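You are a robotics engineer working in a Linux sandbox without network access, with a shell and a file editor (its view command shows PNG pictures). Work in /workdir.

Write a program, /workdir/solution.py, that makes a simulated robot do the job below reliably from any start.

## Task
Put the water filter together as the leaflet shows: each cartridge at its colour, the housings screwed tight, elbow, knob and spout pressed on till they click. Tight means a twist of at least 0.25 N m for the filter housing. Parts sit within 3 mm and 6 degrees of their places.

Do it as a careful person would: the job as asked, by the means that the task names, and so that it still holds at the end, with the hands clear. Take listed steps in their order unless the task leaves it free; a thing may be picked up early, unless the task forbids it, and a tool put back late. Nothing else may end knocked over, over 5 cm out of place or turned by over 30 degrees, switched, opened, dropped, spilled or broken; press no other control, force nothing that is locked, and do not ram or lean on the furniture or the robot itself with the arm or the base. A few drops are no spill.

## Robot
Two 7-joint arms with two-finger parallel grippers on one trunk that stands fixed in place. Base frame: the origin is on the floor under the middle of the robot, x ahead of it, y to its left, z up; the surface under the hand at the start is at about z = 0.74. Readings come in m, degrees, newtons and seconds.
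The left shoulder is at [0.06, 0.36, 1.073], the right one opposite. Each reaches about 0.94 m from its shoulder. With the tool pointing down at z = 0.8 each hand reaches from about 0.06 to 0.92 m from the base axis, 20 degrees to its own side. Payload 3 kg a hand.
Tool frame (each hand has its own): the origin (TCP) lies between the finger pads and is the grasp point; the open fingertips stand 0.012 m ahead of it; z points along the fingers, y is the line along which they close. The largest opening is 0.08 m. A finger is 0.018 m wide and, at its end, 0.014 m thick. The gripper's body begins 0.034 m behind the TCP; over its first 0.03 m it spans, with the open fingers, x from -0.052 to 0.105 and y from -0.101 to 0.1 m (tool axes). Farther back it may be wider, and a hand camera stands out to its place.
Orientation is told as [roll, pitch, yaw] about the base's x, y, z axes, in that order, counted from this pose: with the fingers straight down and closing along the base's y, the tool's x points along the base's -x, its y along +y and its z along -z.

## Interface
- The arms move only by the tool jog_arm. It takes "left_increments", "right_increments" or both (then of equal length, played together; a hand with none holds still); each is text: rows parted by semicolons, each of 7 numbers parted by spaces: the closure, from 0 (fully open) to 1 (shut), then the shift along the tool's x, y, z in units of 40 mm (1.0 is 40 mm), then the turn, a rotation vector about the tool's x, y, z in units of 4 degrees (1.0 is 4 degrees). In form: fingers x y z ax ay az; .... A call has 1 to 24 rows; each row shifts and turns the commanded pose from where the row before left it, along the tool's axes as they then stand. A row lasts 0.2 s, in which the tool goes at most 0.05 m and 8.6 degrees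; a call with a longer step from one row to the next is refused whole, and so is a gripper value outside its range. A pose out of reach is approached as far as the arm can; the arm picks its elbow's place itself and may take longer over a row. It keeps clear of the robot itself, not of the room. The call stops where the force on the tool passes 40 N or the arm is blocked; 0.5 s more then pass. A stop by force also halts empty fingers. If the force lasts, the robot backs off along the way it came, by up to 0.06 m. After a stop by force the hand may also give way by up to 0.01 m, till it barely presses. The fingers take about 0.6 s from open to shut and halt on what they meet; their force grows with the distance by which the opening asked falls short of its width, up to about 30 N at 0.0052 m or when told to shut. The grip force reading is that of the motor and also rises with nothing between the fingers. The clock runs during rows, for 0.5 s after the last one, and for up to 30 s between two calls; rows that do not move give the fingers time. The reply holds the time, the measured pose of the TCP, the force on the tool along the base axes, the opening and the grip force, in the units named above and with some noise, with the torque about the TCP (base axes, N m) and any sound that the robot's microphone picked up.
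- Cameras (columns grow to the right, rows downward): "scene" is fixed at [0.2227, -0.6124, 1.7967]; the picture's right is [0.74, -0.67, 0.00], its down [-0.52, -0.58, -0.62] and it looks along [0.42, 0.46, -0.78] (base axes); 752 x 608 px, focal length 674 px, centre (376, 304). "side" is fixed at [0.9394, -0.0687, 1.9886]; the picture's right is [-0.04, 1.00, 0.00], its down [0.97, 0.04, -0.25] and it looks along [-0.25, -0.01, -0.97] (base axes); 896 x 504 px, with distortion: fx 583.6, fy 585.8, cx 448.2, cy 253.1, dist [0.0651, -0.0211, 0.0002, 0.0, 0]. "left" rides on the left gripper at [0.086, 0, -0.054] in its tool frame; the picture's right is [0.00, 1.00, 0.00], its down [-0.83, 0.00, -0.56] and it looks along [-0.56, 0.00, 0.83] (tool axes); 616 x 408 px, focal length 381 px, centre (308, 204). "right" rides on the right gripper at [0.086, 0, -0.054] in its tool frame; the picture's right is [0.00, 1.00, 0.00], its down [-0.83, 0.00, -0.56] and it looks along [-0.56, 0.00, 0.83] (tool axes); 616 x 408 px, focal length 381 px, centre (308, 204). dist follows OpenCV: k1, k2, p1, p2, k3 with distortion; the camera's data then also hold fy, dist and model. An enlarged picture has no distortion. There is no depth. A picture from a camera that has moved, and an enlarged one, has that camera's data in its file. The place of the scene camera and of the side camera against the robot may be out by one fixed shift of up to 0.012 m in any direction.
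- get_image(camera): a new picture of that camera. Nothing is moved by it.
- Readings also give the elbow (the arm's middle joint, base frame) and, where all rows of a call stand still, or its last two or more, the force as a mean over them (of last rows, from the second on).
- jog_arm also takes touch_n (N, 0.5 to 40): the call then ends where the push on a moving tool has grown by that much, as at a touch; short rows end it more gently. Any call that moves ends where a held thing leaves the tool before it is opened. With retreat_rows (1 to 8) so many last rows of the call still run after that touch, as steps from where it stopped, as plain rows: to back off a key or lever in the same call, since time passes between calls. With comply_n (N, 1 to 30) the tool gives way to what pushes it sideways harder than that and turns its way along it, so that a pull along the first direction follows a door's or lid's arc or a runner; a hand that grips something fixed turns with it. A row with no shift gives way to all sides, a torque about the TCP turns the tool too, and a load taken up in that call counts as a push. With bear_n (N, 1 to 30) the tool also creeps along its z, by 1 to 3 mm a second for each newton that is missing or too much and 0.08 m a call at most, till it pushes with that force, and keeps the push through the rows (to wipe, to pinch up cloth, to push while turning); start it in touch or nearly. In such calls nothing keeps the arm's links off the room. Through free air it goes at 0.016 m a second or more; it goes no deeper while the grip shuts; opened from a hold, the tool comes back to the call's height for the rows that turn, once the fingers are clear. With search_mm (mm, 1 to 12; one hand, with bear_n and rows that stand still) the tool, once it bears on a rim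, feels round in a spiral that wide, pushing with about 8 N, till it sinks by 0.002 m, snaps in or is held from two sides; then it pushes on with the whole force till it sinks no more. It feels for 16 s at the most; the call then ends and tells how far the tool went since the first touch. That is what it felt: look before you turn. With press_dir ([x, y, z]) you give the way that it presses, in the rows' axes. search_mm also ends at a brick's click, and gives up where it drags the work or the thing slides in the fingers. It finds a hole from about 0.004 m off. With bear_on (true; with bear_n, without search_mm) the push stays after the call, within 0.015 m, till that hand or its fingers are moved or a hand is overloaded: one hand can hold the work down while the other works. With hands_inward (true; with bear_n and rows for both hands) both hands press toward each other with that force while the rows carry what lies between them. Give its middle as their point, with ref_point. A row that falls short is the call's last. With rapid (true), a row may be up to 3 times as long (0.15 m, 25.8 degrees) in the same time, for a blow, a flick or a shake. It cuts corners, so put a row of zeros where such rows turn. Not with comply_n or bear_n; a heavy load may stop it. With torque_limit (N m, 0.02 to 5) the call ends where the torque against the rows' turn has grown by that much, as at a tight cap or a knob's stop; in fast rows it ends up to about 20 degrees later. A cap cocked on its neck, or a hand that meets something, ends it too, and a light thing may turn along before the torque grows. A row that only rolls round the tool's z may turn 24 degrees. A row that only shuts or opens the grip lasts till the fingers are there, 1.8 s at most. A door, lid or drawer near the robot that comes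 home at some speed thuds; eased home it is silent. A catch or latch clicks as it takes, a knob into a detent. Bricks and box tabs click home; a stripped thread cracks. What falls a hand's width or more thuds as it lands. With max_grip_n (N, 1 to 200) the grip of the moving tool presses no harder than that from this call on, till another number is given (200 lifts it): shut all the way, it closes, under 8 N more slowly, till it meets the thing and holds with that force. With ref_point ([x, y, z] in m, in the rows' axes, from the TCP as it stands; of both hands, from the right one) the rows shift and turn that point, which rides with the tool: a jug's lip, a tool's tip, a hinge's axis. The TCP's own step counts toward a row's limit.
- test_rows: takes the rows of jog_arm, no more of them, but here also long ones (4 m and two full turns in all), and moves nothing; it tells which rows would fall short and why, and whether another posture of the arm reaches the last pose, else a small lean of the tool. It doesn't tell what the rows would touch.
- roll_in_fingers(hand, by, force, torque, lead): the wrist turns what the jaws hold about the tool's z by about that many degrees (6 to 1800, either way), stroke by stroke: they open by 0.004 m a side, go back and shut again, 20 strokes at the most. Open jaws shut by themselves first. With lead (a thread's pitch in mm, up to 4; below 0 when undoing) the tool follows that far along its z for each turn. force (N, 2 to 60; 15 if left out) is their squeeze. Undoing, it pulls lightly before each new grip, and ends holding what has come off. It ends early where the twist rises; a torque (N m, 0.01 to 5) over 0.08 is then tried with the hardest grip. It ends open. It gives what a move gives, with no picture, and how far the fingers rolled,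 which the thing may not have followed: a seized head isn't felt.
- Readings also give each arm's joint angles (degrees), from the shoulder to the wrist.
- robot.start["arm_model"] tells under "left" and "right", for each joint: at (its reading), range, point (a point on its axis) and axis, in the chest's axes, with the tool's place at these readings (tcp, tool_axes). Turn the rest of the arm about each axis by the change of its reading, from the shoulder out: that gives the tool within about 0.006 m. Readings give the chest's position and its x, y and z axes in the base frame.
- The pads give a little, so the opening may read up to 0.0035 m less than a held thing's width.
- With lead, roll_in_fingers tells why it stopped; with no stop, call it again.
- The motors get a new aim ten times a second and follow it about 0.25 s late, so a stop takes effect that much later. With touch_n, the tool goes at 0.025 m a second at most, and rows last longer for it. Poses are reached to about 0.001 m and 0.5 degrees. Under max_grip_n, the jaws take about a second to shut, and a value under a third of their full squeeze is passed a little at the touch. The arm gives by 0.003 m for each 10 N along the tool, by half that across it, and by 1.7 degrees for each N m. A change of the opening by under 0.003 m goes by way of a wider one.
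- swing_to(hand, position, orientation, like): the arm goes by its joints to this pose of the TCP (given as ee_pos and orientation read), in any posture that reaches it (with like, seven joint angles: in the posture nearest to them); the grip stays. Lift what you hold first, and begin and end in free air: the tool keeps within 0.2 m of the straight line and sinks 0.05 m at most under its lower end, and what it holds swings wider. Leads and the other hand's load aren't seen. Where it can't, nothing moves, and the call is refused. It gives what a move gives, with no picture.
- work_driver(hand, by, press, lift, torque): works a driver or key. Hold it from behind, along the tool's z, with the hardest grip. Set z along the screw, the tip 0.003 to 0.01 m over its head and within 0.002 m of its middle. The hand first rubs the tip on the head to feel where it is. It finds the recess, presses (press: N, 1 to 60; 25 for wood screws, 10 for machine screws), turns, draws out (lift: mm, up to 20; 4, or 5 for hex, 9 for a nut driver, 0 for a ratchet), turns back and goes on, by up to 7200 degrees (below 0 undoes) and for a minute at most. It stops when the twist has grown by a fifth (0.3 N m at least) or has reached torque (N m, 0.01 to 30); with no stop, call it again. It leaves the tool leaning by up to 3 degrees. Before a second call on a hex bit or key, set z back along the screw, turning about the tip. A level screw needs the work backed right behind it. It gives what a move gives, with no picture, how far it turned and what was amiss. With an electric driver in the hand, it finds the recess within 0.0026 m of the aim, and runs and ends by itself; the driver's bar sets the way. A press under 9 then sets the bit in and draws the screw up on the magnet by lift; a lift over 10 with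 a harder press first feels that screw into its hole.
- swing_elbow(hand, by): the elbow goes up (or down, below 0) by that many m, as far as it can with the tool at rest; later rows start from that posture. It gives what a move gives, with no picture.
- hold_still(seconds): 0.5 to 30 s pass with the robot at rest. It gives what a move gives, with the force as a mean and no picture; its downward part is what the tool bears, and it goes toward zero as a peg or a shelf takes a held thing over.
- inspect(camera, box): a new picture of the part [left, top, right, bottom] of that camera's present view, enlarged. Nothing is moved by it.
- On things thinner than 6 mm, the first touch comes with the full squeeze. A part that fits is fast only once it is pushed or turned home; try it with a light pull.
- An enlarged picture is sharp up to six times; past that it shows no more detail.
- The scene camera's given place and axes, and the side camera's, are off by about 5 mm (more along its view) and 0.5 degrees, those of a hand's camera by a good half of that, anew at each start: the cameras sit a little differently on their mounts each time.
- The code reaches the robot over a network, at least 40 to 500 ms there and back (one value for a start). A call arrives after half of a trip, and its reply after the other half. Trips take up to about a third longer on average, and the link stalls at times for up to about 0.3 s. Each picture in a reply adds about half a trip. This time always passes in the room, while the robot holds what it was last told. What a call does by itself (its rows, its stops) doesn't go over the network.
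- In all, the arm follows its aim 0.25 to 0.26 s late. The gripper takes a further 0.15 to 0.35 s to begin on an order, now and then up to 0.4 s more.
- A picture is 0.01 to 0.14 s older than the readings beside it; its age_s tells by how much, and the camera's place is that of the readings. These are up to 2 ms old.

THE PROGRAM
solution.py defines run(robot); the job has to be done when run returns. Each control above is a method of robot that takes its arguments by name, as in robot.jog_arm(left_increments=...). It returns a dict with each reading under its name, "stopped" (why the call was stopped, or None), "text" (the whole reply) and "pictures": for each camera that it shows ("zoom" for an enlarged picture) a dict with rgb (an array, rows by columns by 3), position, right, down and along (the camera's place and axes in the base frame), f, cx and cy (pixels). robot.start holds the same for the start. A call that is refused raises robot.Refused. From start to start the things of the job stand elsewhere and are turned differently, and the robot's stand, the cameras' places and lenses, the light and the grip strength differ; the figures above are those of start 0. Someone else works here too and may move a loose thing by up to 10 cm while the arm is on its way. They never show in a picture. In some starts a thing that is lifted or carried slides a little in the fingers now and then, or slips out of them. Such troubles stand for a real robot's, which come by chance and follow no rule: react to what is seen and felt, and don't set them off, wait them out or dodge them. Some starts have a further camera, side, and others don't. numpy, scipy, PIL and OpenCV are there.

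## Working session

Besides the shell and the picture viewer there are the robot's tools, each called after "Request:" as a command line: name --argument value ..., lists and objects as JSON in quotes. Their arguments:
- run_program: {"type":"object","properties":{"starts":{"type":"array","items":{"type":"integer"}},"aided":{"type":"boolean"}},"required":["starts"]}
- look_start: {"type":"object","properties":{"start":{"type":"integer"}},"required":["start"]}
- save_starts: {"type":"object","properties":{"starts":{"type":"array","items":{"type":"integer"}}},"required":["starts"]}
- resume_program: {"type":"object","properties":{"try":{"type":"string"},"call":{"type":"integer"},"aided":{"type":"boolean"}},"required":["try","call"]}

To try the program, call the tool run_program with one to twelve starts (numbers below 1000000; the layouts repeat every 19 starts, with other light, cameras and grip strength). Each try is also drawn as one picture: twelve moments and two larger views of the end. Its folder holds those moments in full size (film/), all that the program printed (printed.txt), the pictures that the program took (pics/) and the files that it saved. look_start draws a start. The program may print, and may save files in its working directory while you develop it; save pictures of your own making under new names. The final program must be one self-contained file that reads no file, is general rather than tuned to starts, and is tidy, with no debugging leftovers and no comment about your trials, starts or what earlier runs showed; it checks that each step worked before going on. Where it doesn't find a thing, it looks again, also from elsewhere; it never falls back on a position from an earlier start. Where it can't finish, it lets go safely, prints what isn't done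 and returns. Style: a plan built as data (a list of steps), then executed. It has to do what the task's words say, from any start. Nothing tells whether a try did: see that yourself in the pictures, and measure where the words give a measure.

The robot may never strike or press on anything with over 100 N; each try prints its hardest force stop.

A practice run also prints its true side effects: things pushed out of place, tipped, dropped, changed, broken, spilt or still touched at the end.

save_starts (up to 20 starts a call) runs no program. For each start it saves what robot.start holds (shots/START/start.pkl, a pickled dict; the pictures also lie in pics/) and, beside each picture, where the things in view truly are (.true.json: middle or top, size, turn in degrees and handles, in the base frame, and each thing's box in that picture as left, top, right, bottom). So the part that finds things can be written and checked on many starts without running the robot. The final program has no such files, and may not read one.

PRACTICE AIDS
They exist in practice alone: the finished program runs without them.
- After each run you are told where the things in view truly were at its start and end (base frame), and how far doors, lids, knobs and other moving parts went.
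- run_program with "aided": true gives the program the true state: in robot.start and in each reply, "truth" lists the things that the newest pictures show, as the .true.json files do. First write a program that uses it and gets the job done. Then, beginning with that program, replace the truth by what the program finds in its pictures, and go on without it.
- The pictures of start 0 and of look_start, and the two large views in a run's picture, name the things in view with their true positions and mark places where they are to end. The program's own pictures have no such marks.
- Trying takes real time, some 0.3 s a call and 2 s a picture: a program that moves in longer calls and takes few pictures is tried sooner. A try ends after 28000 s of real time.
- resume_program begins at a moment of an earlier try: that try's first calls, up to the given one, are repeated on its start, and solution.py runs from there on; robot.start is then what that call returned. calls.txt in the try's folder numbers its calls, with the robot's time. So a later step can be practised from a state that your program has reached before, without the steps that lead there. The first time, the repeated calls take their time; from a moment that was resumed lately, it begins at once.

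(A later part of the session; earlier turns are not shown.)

```bash
cd /workdir; ls; ls src dev runs; cat src/10_geometry.py
```

```text
dev
ex.py
exlib.py
mont.py
pics
runs
shots
solution.py
src
start0
tr.py
view
dev:
base.pkl
cal.pkl
meas.py
meas2.py
meas3.py
meas4.py

runs:
002_start0
003_start8
004_start12
005_start11
006_start11

src:
10_geometry.py
30_arm.py
"""Puts the water filter together as its leaflet shows.

Everything is found with the two hand cameras, by fitting the outlines of the parts' known shapes.
PLAN lists the leaflet's steps.  Each step is repeated until the part is seen (and, where the task
asks for it, felt) to be home: find it, choose a hand and a grasp, carry it, fit it, check it.
A part that cannot go home in one move is first stood upright on a free spot.

Poses are 4 x 4 matrices in the robot's base frame, in metres; shapes are written in millimetres.
"""
from dataclasses import dataclass, field

import cv2
import numpy as np
from scipy.spatial.transform import Rotation

MM = 1e-3
TABLE = 0.74
X, Y, Z = np.eye(3)
POINTING_DOWN = np.diag([-1.0, 1.0, -1.0, 1.0])


class Trouble(Exception):
    """A move or a check went wrong; the step may be tried again."""


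# ---------------------------------------------------------------------------------------- geometry

def norm(v):
    return np.linalg.norm(v, axis=-1)


def unit(v):
    v = np.asarray(v, float)
    return v / (norm(v)[..., None] + 1e-12)


def dot(a, b):
    return np.einsum("...i,...i->...", a, b)


def frame(position=(0, 0, 0), axes=np.eye(3)):
    position, axes = np.asarray(position, float), np.asarray(axes, float)
    pose = np.zeros(np.broadcast_shapes(position.shape[:-1], axes.shape[:-2]) + (4, 4))
    pose[..., :3, :3], pose[..., :3, 3], pose[..., 3, 3] = axes, position, 1
    return pose


def spin(vector):
    """The turn by a rotation vector in radians."""
    vector = np.asarray(vector, float)
    axes = Rotation.from_rotvec(vector.reshape(-1, 3)).as_matrix()
    return frame(axes=axes.reshape(vector.shape + (3,)))


def turn(axis, degrees):
    return spin(np.radians(np.asarray(degrees, float))[..., None] * axis)


def turn_vector(pose):
    axes = pose[..., :3, :3]
    return Rotation.from_matrix(axes.reshape(-1, 3, 3)).as_rotvec().reshape(axes.shape[:-1])


def inverse(pose):
    axes = np.swapaxes(pose[..., :3, :3], -1, -2)
    return frame(-(axes @ pose[..., :3, 3:])[..., 0], axes)


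def origin(pose):
    return pose[..., :3, 3]


def rotated(pose, vectors):
    return np.asarray(vectors, float) @ np.swapaxes(pose[..., :3, :3], -1, -2)


def placed(pose, points):
    points = np.asarray(points, float)
    return rotated(pose, points) + (origin(pose)[..., None, :] if points.ndim > 1 else origin(pose))


def moved(pose, by):
    return frame(by) @ pose


def about(point, rotation):
    return frame(point) @ rotation @ frame(-np.asarray(point))


def blend(a, b, share):
    share = np.asarray(share, float)[..., None]
    axes = (spin(share * turn_vector(b @ inverse(a))) @ a)[..., :3, :3]
    return frame(origin(a) + share * (origin(b) - origin(a)), axes)


def angle(a, b):
    return np.degrees(np.arccos(np.clip(dot(unit(a), unit(b)), -1, 1)))


def wrapped(degrees):
    return (degrees + 180) % 360 - 180


def heading(pose):
    return np.degrees(np.arctan2(pose[..., 1, 0] - pose[..., 0, 1], pose[..., 0, 0] + pose[..., 1, 1]))


def tilt(pose):
    return angle(pose[..., :3, 2], Z)


def grid(*ranges):
    return np.stack(np.meshgrid(*ranges, indexing="ij"), -1).reshape(-1, len(ranges))


class Solids:
    """Rods (end, end, radius) and boxes (pose, half sizes)."""

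    def __init__(self, rods=(), boxes=()):
        self.rods, self.boxes = list(rods), list(boxes)

    def __add__(self, other):
        return Solids(self.rods + other.rods, self.boxes + other.boxes)

    def at(self, pose):
        return Solids([(placed(pose, a), placed(pose, b), r) for a, b, r in self.rods],
                      [(pose @ box, half) for box, half in self.boxes])

    def distance(self, points, horizon=0.1):
        """Signed distance from each point to the nearest solid, up to the horizon."""
        flat = np.ascontiguousarray(points.reshape(-1, 3).T, np.float32)
        nearest = np.full(flat.shape[1], horizon, np.float32)
        if not flat.size:
            return nearest.reshape(points.shape[:-1])
        low, high = flat.min(1) - horizon, flat.max(1) + horizon
        for a, b, radius in self.rods:
            if (np.minimum(a, b) - radius > high).any() or (np.maximum(a, b) + radius < low).any():
                continue
            offset = flat - np.float32((a + b) / 2)[:, None]
            along = np.float32(unit(b - a)) @ offset
            side = np.sqrt(np.maximum(np.einsum("ij,ij->j", offset, offset) - along ** 2, 0)) - np.float32(radius)
            end = np.abs(along) - np.float32(norm(b - a) / 2)
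            outside = np.sqrt(np.maximum(side, 0) ** 2 + np.maximum(end, 0) ** 2)
            np.minimum(nearest, outside + np.minimum(np.maximum(side, end), 0), out=nearest)
        for box, half in self.boxes:
            span = np.abs(box[:3, :3]) @ half
            if (origin(box) - span > high).any() or (origin(box) + span < low).any():
                continue
            over = np.abs(np.float32(box[:3, :3].T) @ (flat - np.float32(origin(box))[:, None]))
            over -= np.float32(half)[:, None]
            inside = np.minimum(over.max(0), 0)
            np.maximum(over, 0, out=over)
            np.minimum(nearest, np.sqrt(np.einsum("ij,ij->j", over, over)) + inside, out=nearest)
        return nearest.reshape(points.shape[:-1])

    def hide(self, points, eye, grow=-0.4 * MM):
        """Which of the points lie behind a solid, seen from the eye."""
        rays = eye - points
        hidden = np.zeros(rays.shape[:-1], bool)
        for a, b, radius in self.rods:
            axis, offset = unit(b - a), points - a
            height, rise = offset @ axis, rays @ axis + 1e-12
            across = dot(rays, rays) - rise ** 2 + 1e-12
            mixed = dot(offset, rays) - height * rise
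            root = mixed ** 2 - across * (dot(offset, offset) - height ** 2 - (radius + grow) ** 2)
            width = np.sqrt(np.maximum(root, 0))
            ends = (-grow - height) / rise, (norm(b - a) + grow - height) / rise
            enter = np.maximum((-mixed - width) / across, np.minimum(*ends))
            leave = np.minimum((-mixed + width) / across, np.maximum(*ends))
            hidden |= (root > 0) & (np.maximum(enter, 0) < np.minimum(leave, 1))
        for box, half in self.boxes:
            offset, step = (points - origin(box)) @ box[:3, :3], rays @ box[:3, :3] + 1e-12
            faces = (-half - grow - offset) / step, (half + grow - offset) / step
            enter, leave = np.minimum(*faces).max(-1), np.maximum(*faces).min(-1)
            hidden |= np.maximum(enter, 0) < np.minimum(leave, 1)
        return hidden


def block(xs, ys, zs, pose=np.eye(4)):
    """A box between the given bounds in millimetres."""
    bounds = np.array([xs, ys, zs], float) * MM
    return pose @ frame(bounds.mean(1)), np.abs(bounds[:, 1] - bounds[:, 0]) / 2


def upright_rod(x, y, bottom, top, radius):
    return np.array([x, y, bottom]) * MM, np.array([x, y, top]) * MM, radius * MM
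```

```bash
cd /workdir; cat src/30_arm.py; cat ex.py
```

```text
# -------------------------------------------------------------------------------------------- arms

FULL_OPENING = 0.08
FINGERTIP = 0.012
CAMERA_MOUNT = frame([0.086, 0, -0.054], np.array([[0, 1, 0], [-0.8272, 0, -0.5619], [-0.5619, 0, 0.8272]]).T)


def balls(radius, xs, ys, zs):
    centres = grid(xs, ys, zs)
    return np.column_stack([centres, np.full(len(centres), radius)]) * MM


FINGER = np.vstack([balls(3, [-6, 0, 6], [3, 11], [9]), balls(5, [-4.5, 4.5], [5, 9.5], [2.5, -5]),
                    balls(8, [-3, 3], [14], [-14]), balls(8, [-3, 3], [18], [-24])])
PALM = np.vstack([balls(17, [-3, 3], np.linspace(-85, 85, 13), [-51]),
                  balls(30, [0], np.linspace(-78, 78, 7), [-82]),
                  balls(32, [0], [-80, -45, 45, 75], [-118]),
                  balls(8, [-46, -34], [-10, 0, 10], [-46]), balls(9, [-45], [-9, 9], [-58, -70, -80]),
                  balls(20, [93], [0], [-64]), balls(11, [72], [0], [-76]), balls(11, [55], [0], [-86]),
                  balls(12, [40], [0], [-94]), balls(52, [0], [0], [-140, -175]), balls(62, [0], [0], [-225])])


def finger_balls(opening):
    one = FINGER + [0, opening / 2, 0, 0]
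    return np.vstack([one, one * [1, -1, 1, 1]])


def gaps(solids, poses, cloud):
    """The least gap between the solids and a cloud of balls, for each of the cloud's poses."""
    return (solids.distance(placed(poses, cloud[:, :3])) - cloud[:, 3]).min(-1)


def lean_and_roll(tool):
    """Splits the tool's attitude into a roll about the vertical (degrees) and a lean after it."""
    attitude = tool @ POINTING_DOWN
    roll = heading(attitude)
    return turn_vector(attitude @ turn(Z, -roll)), roll


class Linkage:
    """Forward and inverse kinematics of one arm."""

    def __init__(self, model, chest):
        self.known = np.radians(model["at"])
        self.limits = np.radians(model["range"])
        self.points, self.axes = np.array(model["point"]) + chest, unit(model["axis"])
        self.tool = frame(np.array(model["tcp"]) + chest, unit(model["tool_axes"]).T)
        self.shoulder = self.points[0]
        self.cross = np.array([np.cross(np.eye(3), axis) for axis in self.axes])
        self.limits += np.radians([[8, -8], [5, -5], [8, -8], [38, -8], [8, -8], [8, -8], [10, -10]])

    def forward(self, joints):
        """The tool's pose and the joints' points and axes."""
        change = (joints - self.known)[..., None, None]
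        turns = np.eye(3) + np.sin(change) * self.cross + (1 - np.cos(change)) * (self.cross @ self.cross)
        links = frame(self.points - (turns @ self.points[..., None])[..., 0], turns)
        pose, points, axes = frame(np.zeros(joints.shape[:-1] + (3,))), [], []
        for i in range(7):
            pose = pose @ links[..., i, :, :]
            points.append(placed(pose, self.points[i]))
            axes.append(rotated(pose, self.axes[i]))
        return pose @ self.tool, np.stack(points, -2), np.stack(axes, -2)

    def natural(self, tools):
        """A plain, elbow-up posture near each pose."""
        wrist = placed(tools, [0, 0, -0.2]) - self.shoulder
        bearing = np.degrees(np.arctan2(wrist[:, 1], wrist[:, 0]))
        joints = np.tile([0.0, 15, 0, 110, 0, 55, 0], (len(tools), 1))
        joints[:, 0] = bearing * self.axes[0, 2]
        last = (lean_and_roll(tools)[1] - bearing) * np.sign(self.axes[6] @ self.tool[:3, 2] * -1)
        middle = np.degrees(self.limits[6].mean())
        joints[:, 6] = middle + wrapped(last - middle)
        return np.radians(joints)

    def solve(self, tools, joints=None, rounds=30):
        """Joint angles for each pose, and which poses they reach."""
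        joints = self.natural(tools) if joints is None else joints.copy()
        for i in range(rounds + 1):
            pose, points, axes = self.forward(joints)
            error = np.hstack([origin(tools) - origin(pose), 0.3 * turn_vector(tools @ inverse(pose))])
            if i == rounds:
                return joints, norm(error) < 0.7 * MM
            jacobian = np.concatenate([np.cross(axes, origin(pose)[:, None] - points), 0.3 * axes], -1)
            jacobian *= np.where((joints <= self.limits[:, 0]) | (joints >= self.limits[:, 1]), 0.3, 1)[..., None]
            relax = -joints * [0, 0, 0.2, 0, 0, 0, 0] * (i < rounds - 12)
            error -= (relax[:, None] @ jacobian)[:, 0]
            normal = np.swapaxes(jacobian, 1, 2) @ jacobian + 3e-4 * np.eye(6)
            step = (jacobian @ np.linalg.solve(normal, error[..., None]))[..., 0] + relax
            step /= np.maximum(np.abs(step).max(1, keepdims=True) / 0.35, 1)
            joints = np.clip(joints + step, *self.limits.T)

    def forearm_gap(self, joints, solids):
        points = self.forward(joints)[1]
        shares = np.array([0, 0.2, 0.4, 0.7])[:, None]
        centres = points[:, None, 5] * (1 - shares) + points[:, None, 3] * shares
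        return (solids.distance(centres, 0.2) - [0.085, 0.09, 0.08, 0.07]).min(1)

    def strain(self, joints):
        """Grows for postures near a limit, a stretched elbow or a straight wrist."""
        degrees = np.degrees(joints)
        room = np.degrees(np.minimum(joints - self.limits[:, 0], self.limits[:, 1] - joints))
        return ((np.clip(1 - room / 18, 0, 1) ** 2).sum(1) + np.clip(1 - degrees[:, 5] / 25, 0, 1.5)
                + (degrees[:, 4] / 70) ** 2 + (degrees[:, 2] / 60) ** 2)


class Arm:
    """One arm: its readings, its commanded pose, and the calls that move it."""

    def __init__(self, robot, name, readings):
        self.robot, self.name, self.readings = robot, name, readings
        self.linkage = Linkage(robot.start["arm_model"][name], np.array(robot.start["chest position"]))
        self.side = np.sign(self.linkage.shoulder[1])
        self.aim = self.tool
        self.closure = 0.0
        self.lens = np.eye(4)
        self.home = frame(self.linkage.shoulder + [0.29, 0.04 * self.side, 0.05]) @ POINTING_DOWN

    def read(self, what):
        return np.array(self.readings[f"{self.name}_{what}"], float)

    @property
    def tool(self):
        axes = Rotation.from_euler("xyz", self.read("orientation"), degrees=True).as_matrix()
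        return frame(self.read("ee_pos"), axes) @ POINTING_DOWN

    @property
    def opening(self):
        return float(self.read("grip_width"))

    @property
    def joints(self):
        return np.radians(self.read("joint angles"))

    def rows(self, start, poses, closure=None):
        """The jog rows, as text, that lead from the start through the poses."""
        steps = inverse(np.array([start, *poses[:-1]])) @ np.array(poses)
        numbers = np.column_stack([np.full(len(steps), self.closure if closure is None else closure),
                                   origin(steps) / 0.04, np.degrees(turn_vector(steps)) / 4])
        return {f"{self.name}_increments": "; ".join(" ".join(f"{v:.5f}" for v in row) for row in numbers)}

    def play(self, poses, rest=0, **options):
        """Goes through the poses, one a row, and rests for some rows.  Returns the last reply."""
        poses = list(poses) + [poses[-1]] * rest
        for first in range(0, len(poses), 24):
            batch = poses[first:first + 24]
            reply = self.robot.jog_arm(**self.rows(self.aim, batch), **options)
            self.readings.update(reply)
            astray = norm(origin(self.tool) - origin(batch[-1])) > 0.012
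            if reply["stopped"] or astray or "bear_n" in options:
                self.aim = self.tool
                break
            self.aim = batch[-1]
        return reply

    def line(self, goal, stride=0.04, twist=8.0):
        """Evenly spaced poses from the commanded pose to the goal."""
        count = max(norm(origin(goal) - origin(self.aim)) / stride,
                    np.degrees(norm(turn_vector(goal @ inverse(self.aim)))) / twist, 1)
        count = int(np.ceil(count))
        return blend(self.aim, goal, np.arange(1, count + 1) / count)

    def go(self, goal, stride=0.04, rest=0, **options):
        return self.play(self.line(goal, stride), rest, **options)

    def grip(self, opening, **options):
        self.closure = float(np.clip(1 - opening / FULL_OPENING, 0, 1))
        return self.play([self.aim], **options)

    def course(self, goal, joints, height):
        """Poses that lead to the goal, crossing at the height or above and rolling as the wrist allows."""
        start = self.aim
        swept = lean_and_roll(self.linkage.forward(np.linspace(self.joints, joints, 24))[0])[1]
        (lean, roll), (goal_lean, goal_roll) = lean_and_roll(start), lean_and_roll(goal)
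        rolled = wrapped(np.diff(swept)).sum()
        rolled += wrapped(goal_roll - roll - rolled)
        a, b = origin(start).copy(), origin(goal).copy()
        a[2], b[2] = max(a[2], height), max(b[2], height)
        count = int(np.ceil(max(norm(b - a) / 0.047, np.hypot(rolled, np.degrees(norm(goal_lean - lean))) / 8.1, 1)))
        share = np.arange(1, count + 1)[:, None] / count
        across = (frame(a + share * (b - a)) @ spin(lean + share * (goal_lean - lean))
                  @ turn(Z, roll + share[:, 0] * rolled) @ POINTING_DOWN)
        rise, sink = a[2] - origin(start)[2], b[2] - origin(goal)[2]
        up = moved(start, np.linspace(0, rise, int(np.ceil(rise / 0.04)) + 1)[1:, None] * Z)
        down = moved(goal, np.linspace(sink, 0, int(np.ceil(sink / 0.035)) + 1)[1:, None] * Z)
        return np.concatenate([up, across, down])

import pickle
SURVEY=[((-.30,.10,.45),(-.02,.10)),((-.22,.0,.18),(0,0)),((-.11,.16,.25),(0,0)),((-.08,.03,.30),(0,0)),
        ((-.10,.12,.45),(.02,.40)),((-.10,.33,.44),(.10,.36)),((-.07,.44,.42),(.06,.15)),((-.42,.32,.44),(-.18,.33))]
def aimed(eye,target):
    along=unit(target-eye);right=unit(np.cross(Z,along));return frame(eye,np.stack([right,np.cross(along,right),along],-1))@inverse(CAMERA_MOUNT)
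def run(robot):
    rd=dict(robot.start);arms=[Arm(robot,h,rd) for h in('left','right')]
    T=robot.start['truth'];B=[t['centre'] for t in T if t['name']=='water filter base'];B=np.array(B[0] if B else [.767,-.022,0]);B[2]=.74
    log=[];msg=[]
    def go(a,goal,h=1.0):
        q,ok=a.linkage.solve(goal[None]);r=a.play(a.course(goal,q[0],h),1)
        msg.append((a.name,bool(ok[0]),np.degrees(q[0]).round().tolist(),a.read('joint angles').round().tolist(),(1e3*(origin(a.tool)-origin(goal))).round(1).tolist(),r['stopped'],r['time']))
    go(arms[1],arms[1].home)
    for a in arms:
        for e,t in SURVEY:
            eye=B+np.array(e)*[1,a.side,1];tg=B+[t[0],t[1]*a.side,.02]
            c=aimed(eye+np.linspace(0,.2,21)[:,None]*unit((a.linkage.shoulder-eye)*[1,1,0]),tg)
            q,ok=a.linkage.solve(c);go(a,c[np.argmax(ok&(q[:,3]>np.radians(52)))],.9)
            r=robot.get_image(camera=a.name);log.append(dict(r['pictures'][a.name],hand=a.name,tool=a.tool,opening=a.opening,truth=r['truth']))
        go(a,a.home)
    pickle.dump(log,open('log.pkl','wb'));open('log.txt','w').write('\n'.join(map(str,msg)))
```

Request:
run_program --starts '[0,1,7]' --aided true

```text
start 0: the program ran to its end; ended at 61 s after 35 calls; force stops 0; side effects: none; picture: runs/007_start0/film.png
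truly, at the start (base frame, m): sealing ring middle [0.639, 0.212, 0.76], turned 88.0 degrees; sediment cartridge middle [0.832, 0.276, 0.795], turned -17.0 degrees; sealing ring middle [0.734, 0.21, 0.76], turned 88.0 degrees; carbon cartridge middle [0.798, 0.459, 0.787], turned -128.0 degrees; sealing ring middle [0.829, 0.207, 0.76], turned 88.0 degrees; mineral cartridge middle [0.781, 0.347, 0.795], turned -107.0 degrees; thimble strainer middle [0.619, -0.033, 0.754], turned 169.0 degrees; filter housing middle [0.565, -0.472, 0.767], turned 121.0 degrees; filter housing middle [0.759, -0.362, 0.802], turned 155.0 degrees; filter housing middle [0.895, -0.412, 0.802], turned -31.0 degrees; inlet elbow middle [0.654, -0.297, 0.77], turned -51.0 degrees; tap knob middle [0.819, -0.231, 0.76], turned -153.0 degrees; swivel spout middle [0.927, -0.315, 0.753], turned 164.0 degrees; lemon curd jar middle [0.542, -0.772, 0.775], turned -90.0 degrees; plum jam jar middle [0.542, -0.877, 0.775], turned -90.0 degrees; cartridge board middle [0.735, 0.265, 0.75], turned -92.0 degrees
truly, at the end (base frame, m): sealing ring middle [0.639, 0.212, 0.76], turned 88.0 degrees; sediment cartridge middle [0.832, 0.276, 0.795], turned -17.0 degrees; sealing ring middle [0.734, 0.21, 0.76], turned 88.0 degrees; carbon cartridge middle [0.798, 0.459, 0.787], turned -128.0 degrees; sealing ring middle [0.829, 0.207, 0.76], turned 88.0 degrees; mineral cartridge middle [0.781, 0.347, 0.795], turned -107.0 degrees; thimble strainer middle [0.619, -0.033, 0.754], turned 169.0 degrees; filter housing middle [0.565, -0.472, 0.767], turned 121.0 degrees; filter housing middle [0.759, -0.362, 0.802], turned 155.0 degrees; filter housing middle [0.895, -0.412, 0.802], turned -31.0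 degrees; inlet elbow middle [0.654, -0.297, 0.77], turned -51.0 degrees; tap knob middle [0.819, -0.231, 0.76], turned -153.0 degrees; swivel spout middle [0.927, -0.315, 0.753], turned 164.0 degrees

start 1: the program ran to its end; ended at 48 s after 35 calls; force stops 0; side effects: none; picture: runs/007_start1/film.png
truly, at the start (base frame, m): sealing ring middle [0.522, 0.225, 0.76], turned 102.0 degrees; sediment cartridge middle [0.687, 0.15, 0.776], turned -177.0 degrees; sealing ring middle [0.615, 0.245, 0.76], turned 102.0 degrees; carbon cartridge middle [0.505, 0.304, 0.795], turned -32.0 degrees; sealing ring middle [0.708, 0.265, 0.76], turned 102.0 degrees; mineral cartridge middle [0.547, 0.162, 0.795], turned -64.0 degrees; thimble strainer middle [0.614, -0.179, 0.754], turned -121.0 degrees; filter housing middle [0.435, -0.409, 0.767], turned 86.0 degrees; filter housing middle [0.647, -0.5, 0.794], turned -98.0 degrees; filter housing middle [0.774, -0.522, 0.767], turned 10.0 degrees; inlet elbow middle [0.576, -0.369, 0.77], turned 103.0 degrees; tap knob middle [0.656, -0.376, 0.76], turned 147.0 degrees; swivel spout middle [0.779, -0.306, 0.753], turned -131.0 degrees; cartridge board middle [0.603, 0.298, 0.75], turned -78.0 degrees; water filter base middle [0.667, -0.022, 0.768], turned -90.0 degrees; housing board middle [0.667, -0.327, 0.754], turned -90.0 degrees
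truly, at the end (base frame, m): sealing ring middle [0.522, 0.225, 0.76], turned 102.0 degrees; sediment cartridge middle [0.687, 0.15, 0.776], turned -177.0 degrees; sealing ring middle [0.615, 0.245, 0.76], turned 102.0 degrees; carbon cartridge middle [0.505, 0.304, 0.795], turned -32.0 degrees; sealing ring middle [0.708, 0.265, 0.76], turned 102.0 degrees; mineral cartridge middle [0.547, 0.162, 0.795], turned -64.0 degrees; thimble strainer middle [0.614, -0.179, 0.754], turned -121.0 degrees; filter housing middle [0.435, -0.409, 0.767], turned 86.0 degrees; filter housing middle [0.647, -0.5, 0.794], turned -98.0 degrees; filter housing middle [0.774, -0.522, 0.767], turned 10.0 degrees; inlet elbow middle [0.576, -0.369, 0.77], turned 103.0 degrees; tap knob middle [0.656, -0.376, 0.76], turned 147.0 degrees; swivel spout middle [0.779, -0.306, 0.753], turned -131.0 degrees

start 7: the program ran to its end; ended at 51 s after 35 calls; force stops 0; side effects: none; picture: runs/007_start7/film.png
truly, at the start (base frame, m): sealing ring middle [0.56, 0.276, 0.76], turned 86.0 degrees; sediment cartridge middle [0.731, 0.358, 0.795], turned -21.0 degrees; sealing ring middle [0.655, 0.269, 0.76], turned 86.0 degrees; carbon cartridge middle [0.669, 0.506, 0.758], turned 167.0 degrees; sealing ring middle [0.75, 0.262, 0.76], turned 86.0 degrees; mineral cartridge middle [0.634, 0.351, 0.795], turned 172.0 degrees; thimble strainer middle [0.774, 0.051, 0.754], turned -62.0 degrees; filter housing middle [0.548, -0.332, 0.802], turned 63.0 degrees; filter housing middle [0.649, -0.321, 0.802], turned -169.0 degrees; filter housing middle [0.864, -0.439, 0.767], turned -124.0 degrees; inlet elbow middle [0.679, -0.133, 0.753], turned 1.0 degrees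; tap knob middle [0.737, -0.261, 0.76], turned -176.0 degrees; swivel spout middle [0.834, -0.241, 0.753], turned -91.0 degrees; housing board middle [0.663, -0.276, 0.754], turned -93.0 degrees; cartridge board middle [0.659, 0.324, 0.75], turned -94.0 degrees; water filter base middle [0.667, 0.028, 0.768], turned -90.0 degrees
truly, at the end (base frame, m): sealing ring middle [0.56, 0.276, 0.76], turned 86.0 degrees; sediment cartridge middle [0.731, 0.358, 0.795], turned -21.0 degrees; sealing ring middle [0.655, 0.269, 0.76], turned 86.0 degrees; carbon cartridge middle [0.669, 0.506, 0.758], turned 167.0 degrees; sealing ring middle [0.75, 0.262, 0.76], turned 86.0 degrees; mineral cartridge middle [0.634, 0.351, 0.795], turned 172.0 degrees; thimble strainer middle [0.774, 0.051, 0.754], turned -62.0 degrees; filter housing middle [0.548, -0.332, 0.802], turned 63.0 degrees; filter housing middle [0.649, -0.321, 0.802], turned -169.0 degrees; filter housing middle [0.864, -0.439, 0.767], turned -124.0 degrees; inlet elbow middle [0.679, -0.133, 0.753], turned 1.0 degrees; tap knob middle [0.737, -0.261, 0.76], turned -176.0 degrees; swivel spout middle [0.834, -0.241, 0.753], turned -91.0 degrees
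```

```bash
cd /workdir; cat runs/007_start0/log.txt; echo; cat runs/007_start7/log.txt; ls runs/007_start0 runs/007_start0/pics; cat mont.py; cat tr.py
```

```text
('right', True, [-8.0, -50.0, -0.0, 153.0, -0.0, 76.0, -8.0], [-28.0, -52.0, 16.0, 153.0, 12.0, 78.0, -21.0], [0.1, -0.6, 0.1], None, 2.8)
('left', True, [30.0, 2.0, 0.0, 107.0, 1.0, 72.0, 29.0], [17.0, 2.0, 13.0, 107.0, 0.0, 72.0, 30.0], [0.7, -1.3, -2.6], None, 5.0)
('left', True, [36.0, 32.0, -3.0, 105.0, -21.0, 28.0, 51.0], [29.0, 32.0, 6.0, 104.0, -28.0, 30.0, 56.0], [0.5, -1.3, -1.9], None, 8.1)
('left', True, [24.0, 33.0, 0.0, 91.0, 4.0, 51.0, -34.0], [2.0, 37.0, 26.0, 90.0, -15.0, 52.0, -23.0], [0.9, -0.7, -0.6], None, 11.7)
('left', True, [29.0, 51.0, 0.0, 54.0, 1.0, 84.0, 5.0], [19.0, 53.0, 18.0, 52.0, -13.0, 85.0, 10.0], [0.7, -1.1, 0.3], None, 14.4)
('left', True, [16.0, 20.0, -0.0, 82.0, -1.0, 78.0, 83.0], [13.0, 20.0, 4.0, 81.0, -2.0, 78.0, 84.0], [1.0, 0.1, 1.3], None, 18.5)
('left', True, [3.0, 32.0, 0.0, 66.0, 2.0, 91.0, 11.0], [-2.0, 32.0, 7.0, 65.0, -2.0, 91.0, 13.0], [0.6, 0.1, 0.5], None, 21.8)
('left', True, [1.0, 20.0, 0.0, 85.0, 4.0, 73.0, -66.0], [-13.0, 21.0, 17.0, 85.0, -2.0, 73.0, -62.0], [0.7, 0.1, 0.3], None, 25.5)
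('left', True, [9.0, -30.0, 0.0, 140.0, 1.0, 74.0, 11.0], [-15.0, -32.0, 20.0, 140.0, 11.0, 75.0, 1.0], [2.6, -1.4, 0.8], None, 29.2)
('left', True, [-8.0, -50.0, 0.0, 153.0, 0.0, 76.0, -8.0], [-18.0, -50.0, 8.0, 153.0, 7.0, 77.0, -14.0], [0.7, -1.8, -1.6], None, 31.5)
('right', True, [26.0, -2.0, 0.0, 111.0, 1.0, 72.0, 26.0], [-29.0, -3.0, 54.0, 111.0, 3.0, 72.0, 24.0], [1.1, 0.3, -0.8], None, 34.3)
('right', True, [33.0, 28.0, -3.0, 111.0, -21.0, 25.0, 49.0], [-1.0, 34.0, 34.0, 108.0, -52.0, 35.0, 67.0], [-0.0, 1.2, -0.6], None, 37.4)
('right', True, [20.0, 31.0, 0.0, 95.0, 4.0, 49.0, -38.0], [-22.0, 45.0, 54.0, 93.0, -39.0, 57.0, -14.0], [0.8, 0.3, 0.0], None, 40.9)
('right', True, [26.0, 49.0, 0.0, 58.0, 1.0, 84.0, 3.0], [4.0, 56.0, 42.0, 56.0, -32.0, 88.0, 16.0], [0.8, 0.3, -0.4], None, 43.8)
('right', True, [12.0, 18.0, -0.0, 85.0, -1.0, 77.0, 80.0], [-16.0, 21.0, 35.0, 84.0, -13.0, 78.0, 87.0], [0.8, 0.1, 1.8], None, 47.9)
('right', True, [-1.0, 31.0, 0.0, 66.0, 1.0, 91.0, 8.0], [-26.0, 36.0, 39.0, 66.0, -19.0, 93.0, 18.0], [-0.4, 0.8, 0.1], None, 51.2)
('right', True, [-3.0, 21.0, 0.0, 85.0, 4.0, 73.0, -70.0], [-46.0, 32.0, 57.0, 84.0, -23.0, 77.0, -54.0], [0.2, 0.2, 0.4], None, 54.9)
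('right', True, [2.0, -31.0, 0.0, 141.0, 0.0, 74.0, 4.0], [-55.0, -47.0, 45.0, 139.0, 30.0, 84.0, -24.0], [0.6, -0.7, 0.3], None, 58.4)
('right', True, [-8.0, -50.0, -0.0, 153.0, -0.0, 76.0, -8.0], [-50.0, -59.0, 31.0, 152.0, 27.0, 84.0, -36.0], [1.0, -0.3, 0.2], None, 60.6)
('right', True, [-8.0, -50.0, -0.0, 153.0, 0.0, 76.0, -8.0], [0.0, -51.0, -6.0, 154.0, -5.0, 77.0, -3.0], [-2.5, 0.3, -0.2], None, 2.1)
('left', True, [30.0, -18.0, 0.0, 128.0, 1.0, 71.0, 30.0], [12.0, -18.0, 17.0, 128.0, 6.0, 71.0, 25.0], [0.9, -1.2, -0.6], None, 3.6)
('left', True, [37.0, 17.0, -3.0, 129.0, -31.0, 20.0, 62.0], [17.0, 18.0, 16.0, 128.0, -42.0, 23.0, 69.0], [0.3, -0.9, -0.9], None, 6.1)
('left', True, [23.0, 16.0, 0.0, 119.0, 5.0, 40.0, -35.0], [-12.0, 20.0, 37.0, 118.0, -13.0, 41.0, -23.0], [1.5, -0.6, -0.4], None, 9.0)
('left', True, [28.0, 39.0, 0.0, 74.0, 2.0, 83.0, 7.0], [10.0, 43.0, 27.0, 73.0, -14.0, 85.0, 16.0], [1.0, 0.5, -0.8], None, 11.3)
('left', True, [14.0, -1.0, -0.0, 110.0, -1.0, 71.0, 81.0], [-1.0, -1.0, 15.0, 110.0, -1.0, 71.0, 81.0], [0.9, -1.2, -0.4], None, 14.6)
('left', True, [-1.0, 10.0, 0.0, 98.0, 1.0, 81.0, 7.0], [-9.0, 10.0, 9.0, 98.0, -0.0, 80.0, 8.0], [-0.5, 0.8, 0.3], None, 17.3)
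('left', True, [-4.0, 2.0, 0.0, 110.0, 4.0, 66.0, -71.0], [-14.0, 2.0, 10.0, 110.0, 4.0, 66.0, -71.0], [-0.1, -0.3, 0.3], None, 20.4)
('left', True, [2.0, -52.0, -0.0, 154.0, 0.0, 82.0, 4.0], [-21.0, -54.0, 17.0, 153.0, 13.0, 84.0, -10.0], [0.3, -0.7, 0.6], None, 23.4)
('left', True, [-8.0, -50.0, 0.0, 153.0, 0.0, 76.0, -8.0], [-23.0, -51.0, 12.0, 153.0, 9.0, 77.0, -18.0], [0.3, 0.5, 0.9], None, 24.9)
('right', True, [36.0, -12.0, 0.0, 123.0, 1.0, 70.0, 36.0], [12.0, -13.0, 22.0, 123.0, 6.0, 70.0, 32.0], [-0.5, 2.8, -1.3], None, 27.4)
('right', True, [42.0, 21.0, -3.0, 122.0, -29.0, 24.0, 64.0], [21.0, 23.0, 18.0, 120.0, -42.0, 28.0, 73.0], [0.1, 1.2, 0.7], None, 29.9)
('right', True, [28.0, 19.0, 0.0, 114.0, 4.0, 42.0, -30.0], [-8.0, 24.0, 39.0, 113.0, -18.0, 43.0, -16.0], [-0.8, 1.0, -0.3], None, 32.8)
('right', True, [32.0, 47.0, 0.0, 62.0, 3.0, 88.0, 11.0], [16.0, 50.0, 28.0, 60.0, -16.0, 90.0, 20.0], [0.5, 1.3, -0.6], None, 35.3)
('right', True, [20.0, 2.0, -0.0, 106.0, -1.0, 72.0, 87.0], [4.0, 2.0, 16.0, 106.0, -2.0, 71.0, 87.0], [-0.1, 0.1, -0.7], None, 38.6)
('right', True, [4.0, 10.0, 0.0, 98.0, 2.0, 81.0, 12.0], [-6.0, 10.0, 11.0, 98.0, 0.0, 80.0, 13.0], [-0.7, -0.1, -1.1], None, 41.3)
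('right', True, [2.0, 2.0, 0.0, 110.0, 4.0, 66.0, -66.0], [-10.0, 2.0, 12.0, 110.0, 4.0, 66.0, -66.0], [0.3, -0.0, 0.0], None, 44.4)
('right', True, [13.0, -50.0, -0.0, 153.0, 1.0, 81.0, 15.0], [-14.0, -54.0, 20.0, 152.0, 16.0, 85.0, -2.0], [-1.2, -1.0, 2.5], None, 48.1)
('right', True, [-8.0, -50.0, -0.0, 153.0, 0.0, 76.0, -8.0], [-20.0, -51.0, 10.0, 153.0, 8.0, 78.0, -16.0], [-0.2, 1.6, 3.4], None, 50.5)runs/007_start0:
calls.txt
film
film.png
log.pkl
log.txt
pics
printed.txt
solution.py

runs/007_start0/pics:
000_left.json
000_left.png
000_right.json
000_right.png
000_scene.json
000_scene.png
000_side.json
000_side.png
004_left.json
004_left.png
006_left.json
006_left.png
009_left.json
009_left.png
011_left.json
011_left.png
014_left.json
014_left.png
016_left.json
016_left.png
019_left.json
019_left.png
021_left.json
021_left.png
025_right.json
025_right.png
028_right.json
028_right.png
030_right.json
030_right.png
033_right.json
033_right.png
035_right.json
035_right.png
038_right.json
038_right.png
040_right.json
040_right.png
043_right.json
043_right.png
import sys
from PIL import Image, ImageDraw
def mont(out,files,cols=2,scale=1.0,label=True):
    ims=[Image.open(f).convert('RGB') for f in files]
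    ims=[i.resize((int(i.width*scale),int(i.height*scale)),Image.LANCZOS) for i in ims]
    w=max(i.width for i in ims);h=max(i.height for i in ims)
    W=Image.new('RGB',(w*cols,h*((len(ims)+cols-1)//cols)))
    for k,i in enumerate(ims):
        if label: ImageDraw.Draw(i).text((3,3),files[k].replace('/workdir/','').replace('runs/','').replace('pics/',''),fill=(255,255,0))
        W.paste(i,(w*(k%cols),h*(k//cols)))
    W.save(out)
if __name__=='__main__':
    mont(sys.argv[1],sys.argv[4:],int(sys.argv[2]),float(sys.argv[3]))
import json,glob,pickle
def truth(s):
    T={}
    for f in glob.glob(f'shots/{s}/pics/*.true.json'):
        for t in json.load(open(f))['things']:
            T[(t['name'],tuple(t['centre']))]=t
    return [T[k] for k in sorted(T)]
if __name__=='__main__':
    import collections
    by=collections.defaultdict(list)
    for s in range(19):
        d=pickle.load(open(f'shots/{s}/start.pkl','rb'))
        print(s,list(d['pictures']),d['left_ee_pos'],d['right_ee_pos'],d['left_orientation'],d['right_orientation'],d['chest position'], d['arm_model']['left']['point'][0])
        for t in truth(s):
            by[t['name']].append((s,t))
    for n,l in by.items():
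        if any(w in n for w in ('cartridge','housing','elbow','knob','spout','strainer','manifold','board')):
            print(n,l[0][1]['size'])
            print('  ',' | '.join(f"{s}:{t['centre'][0]:.2f},{t['centre'][1]:.2f},{t['centre'][2]:.3f} y{t['yaw']:.0f} t{t['tilt']}" for s,t in l))
        else: print(n,len(l))
```

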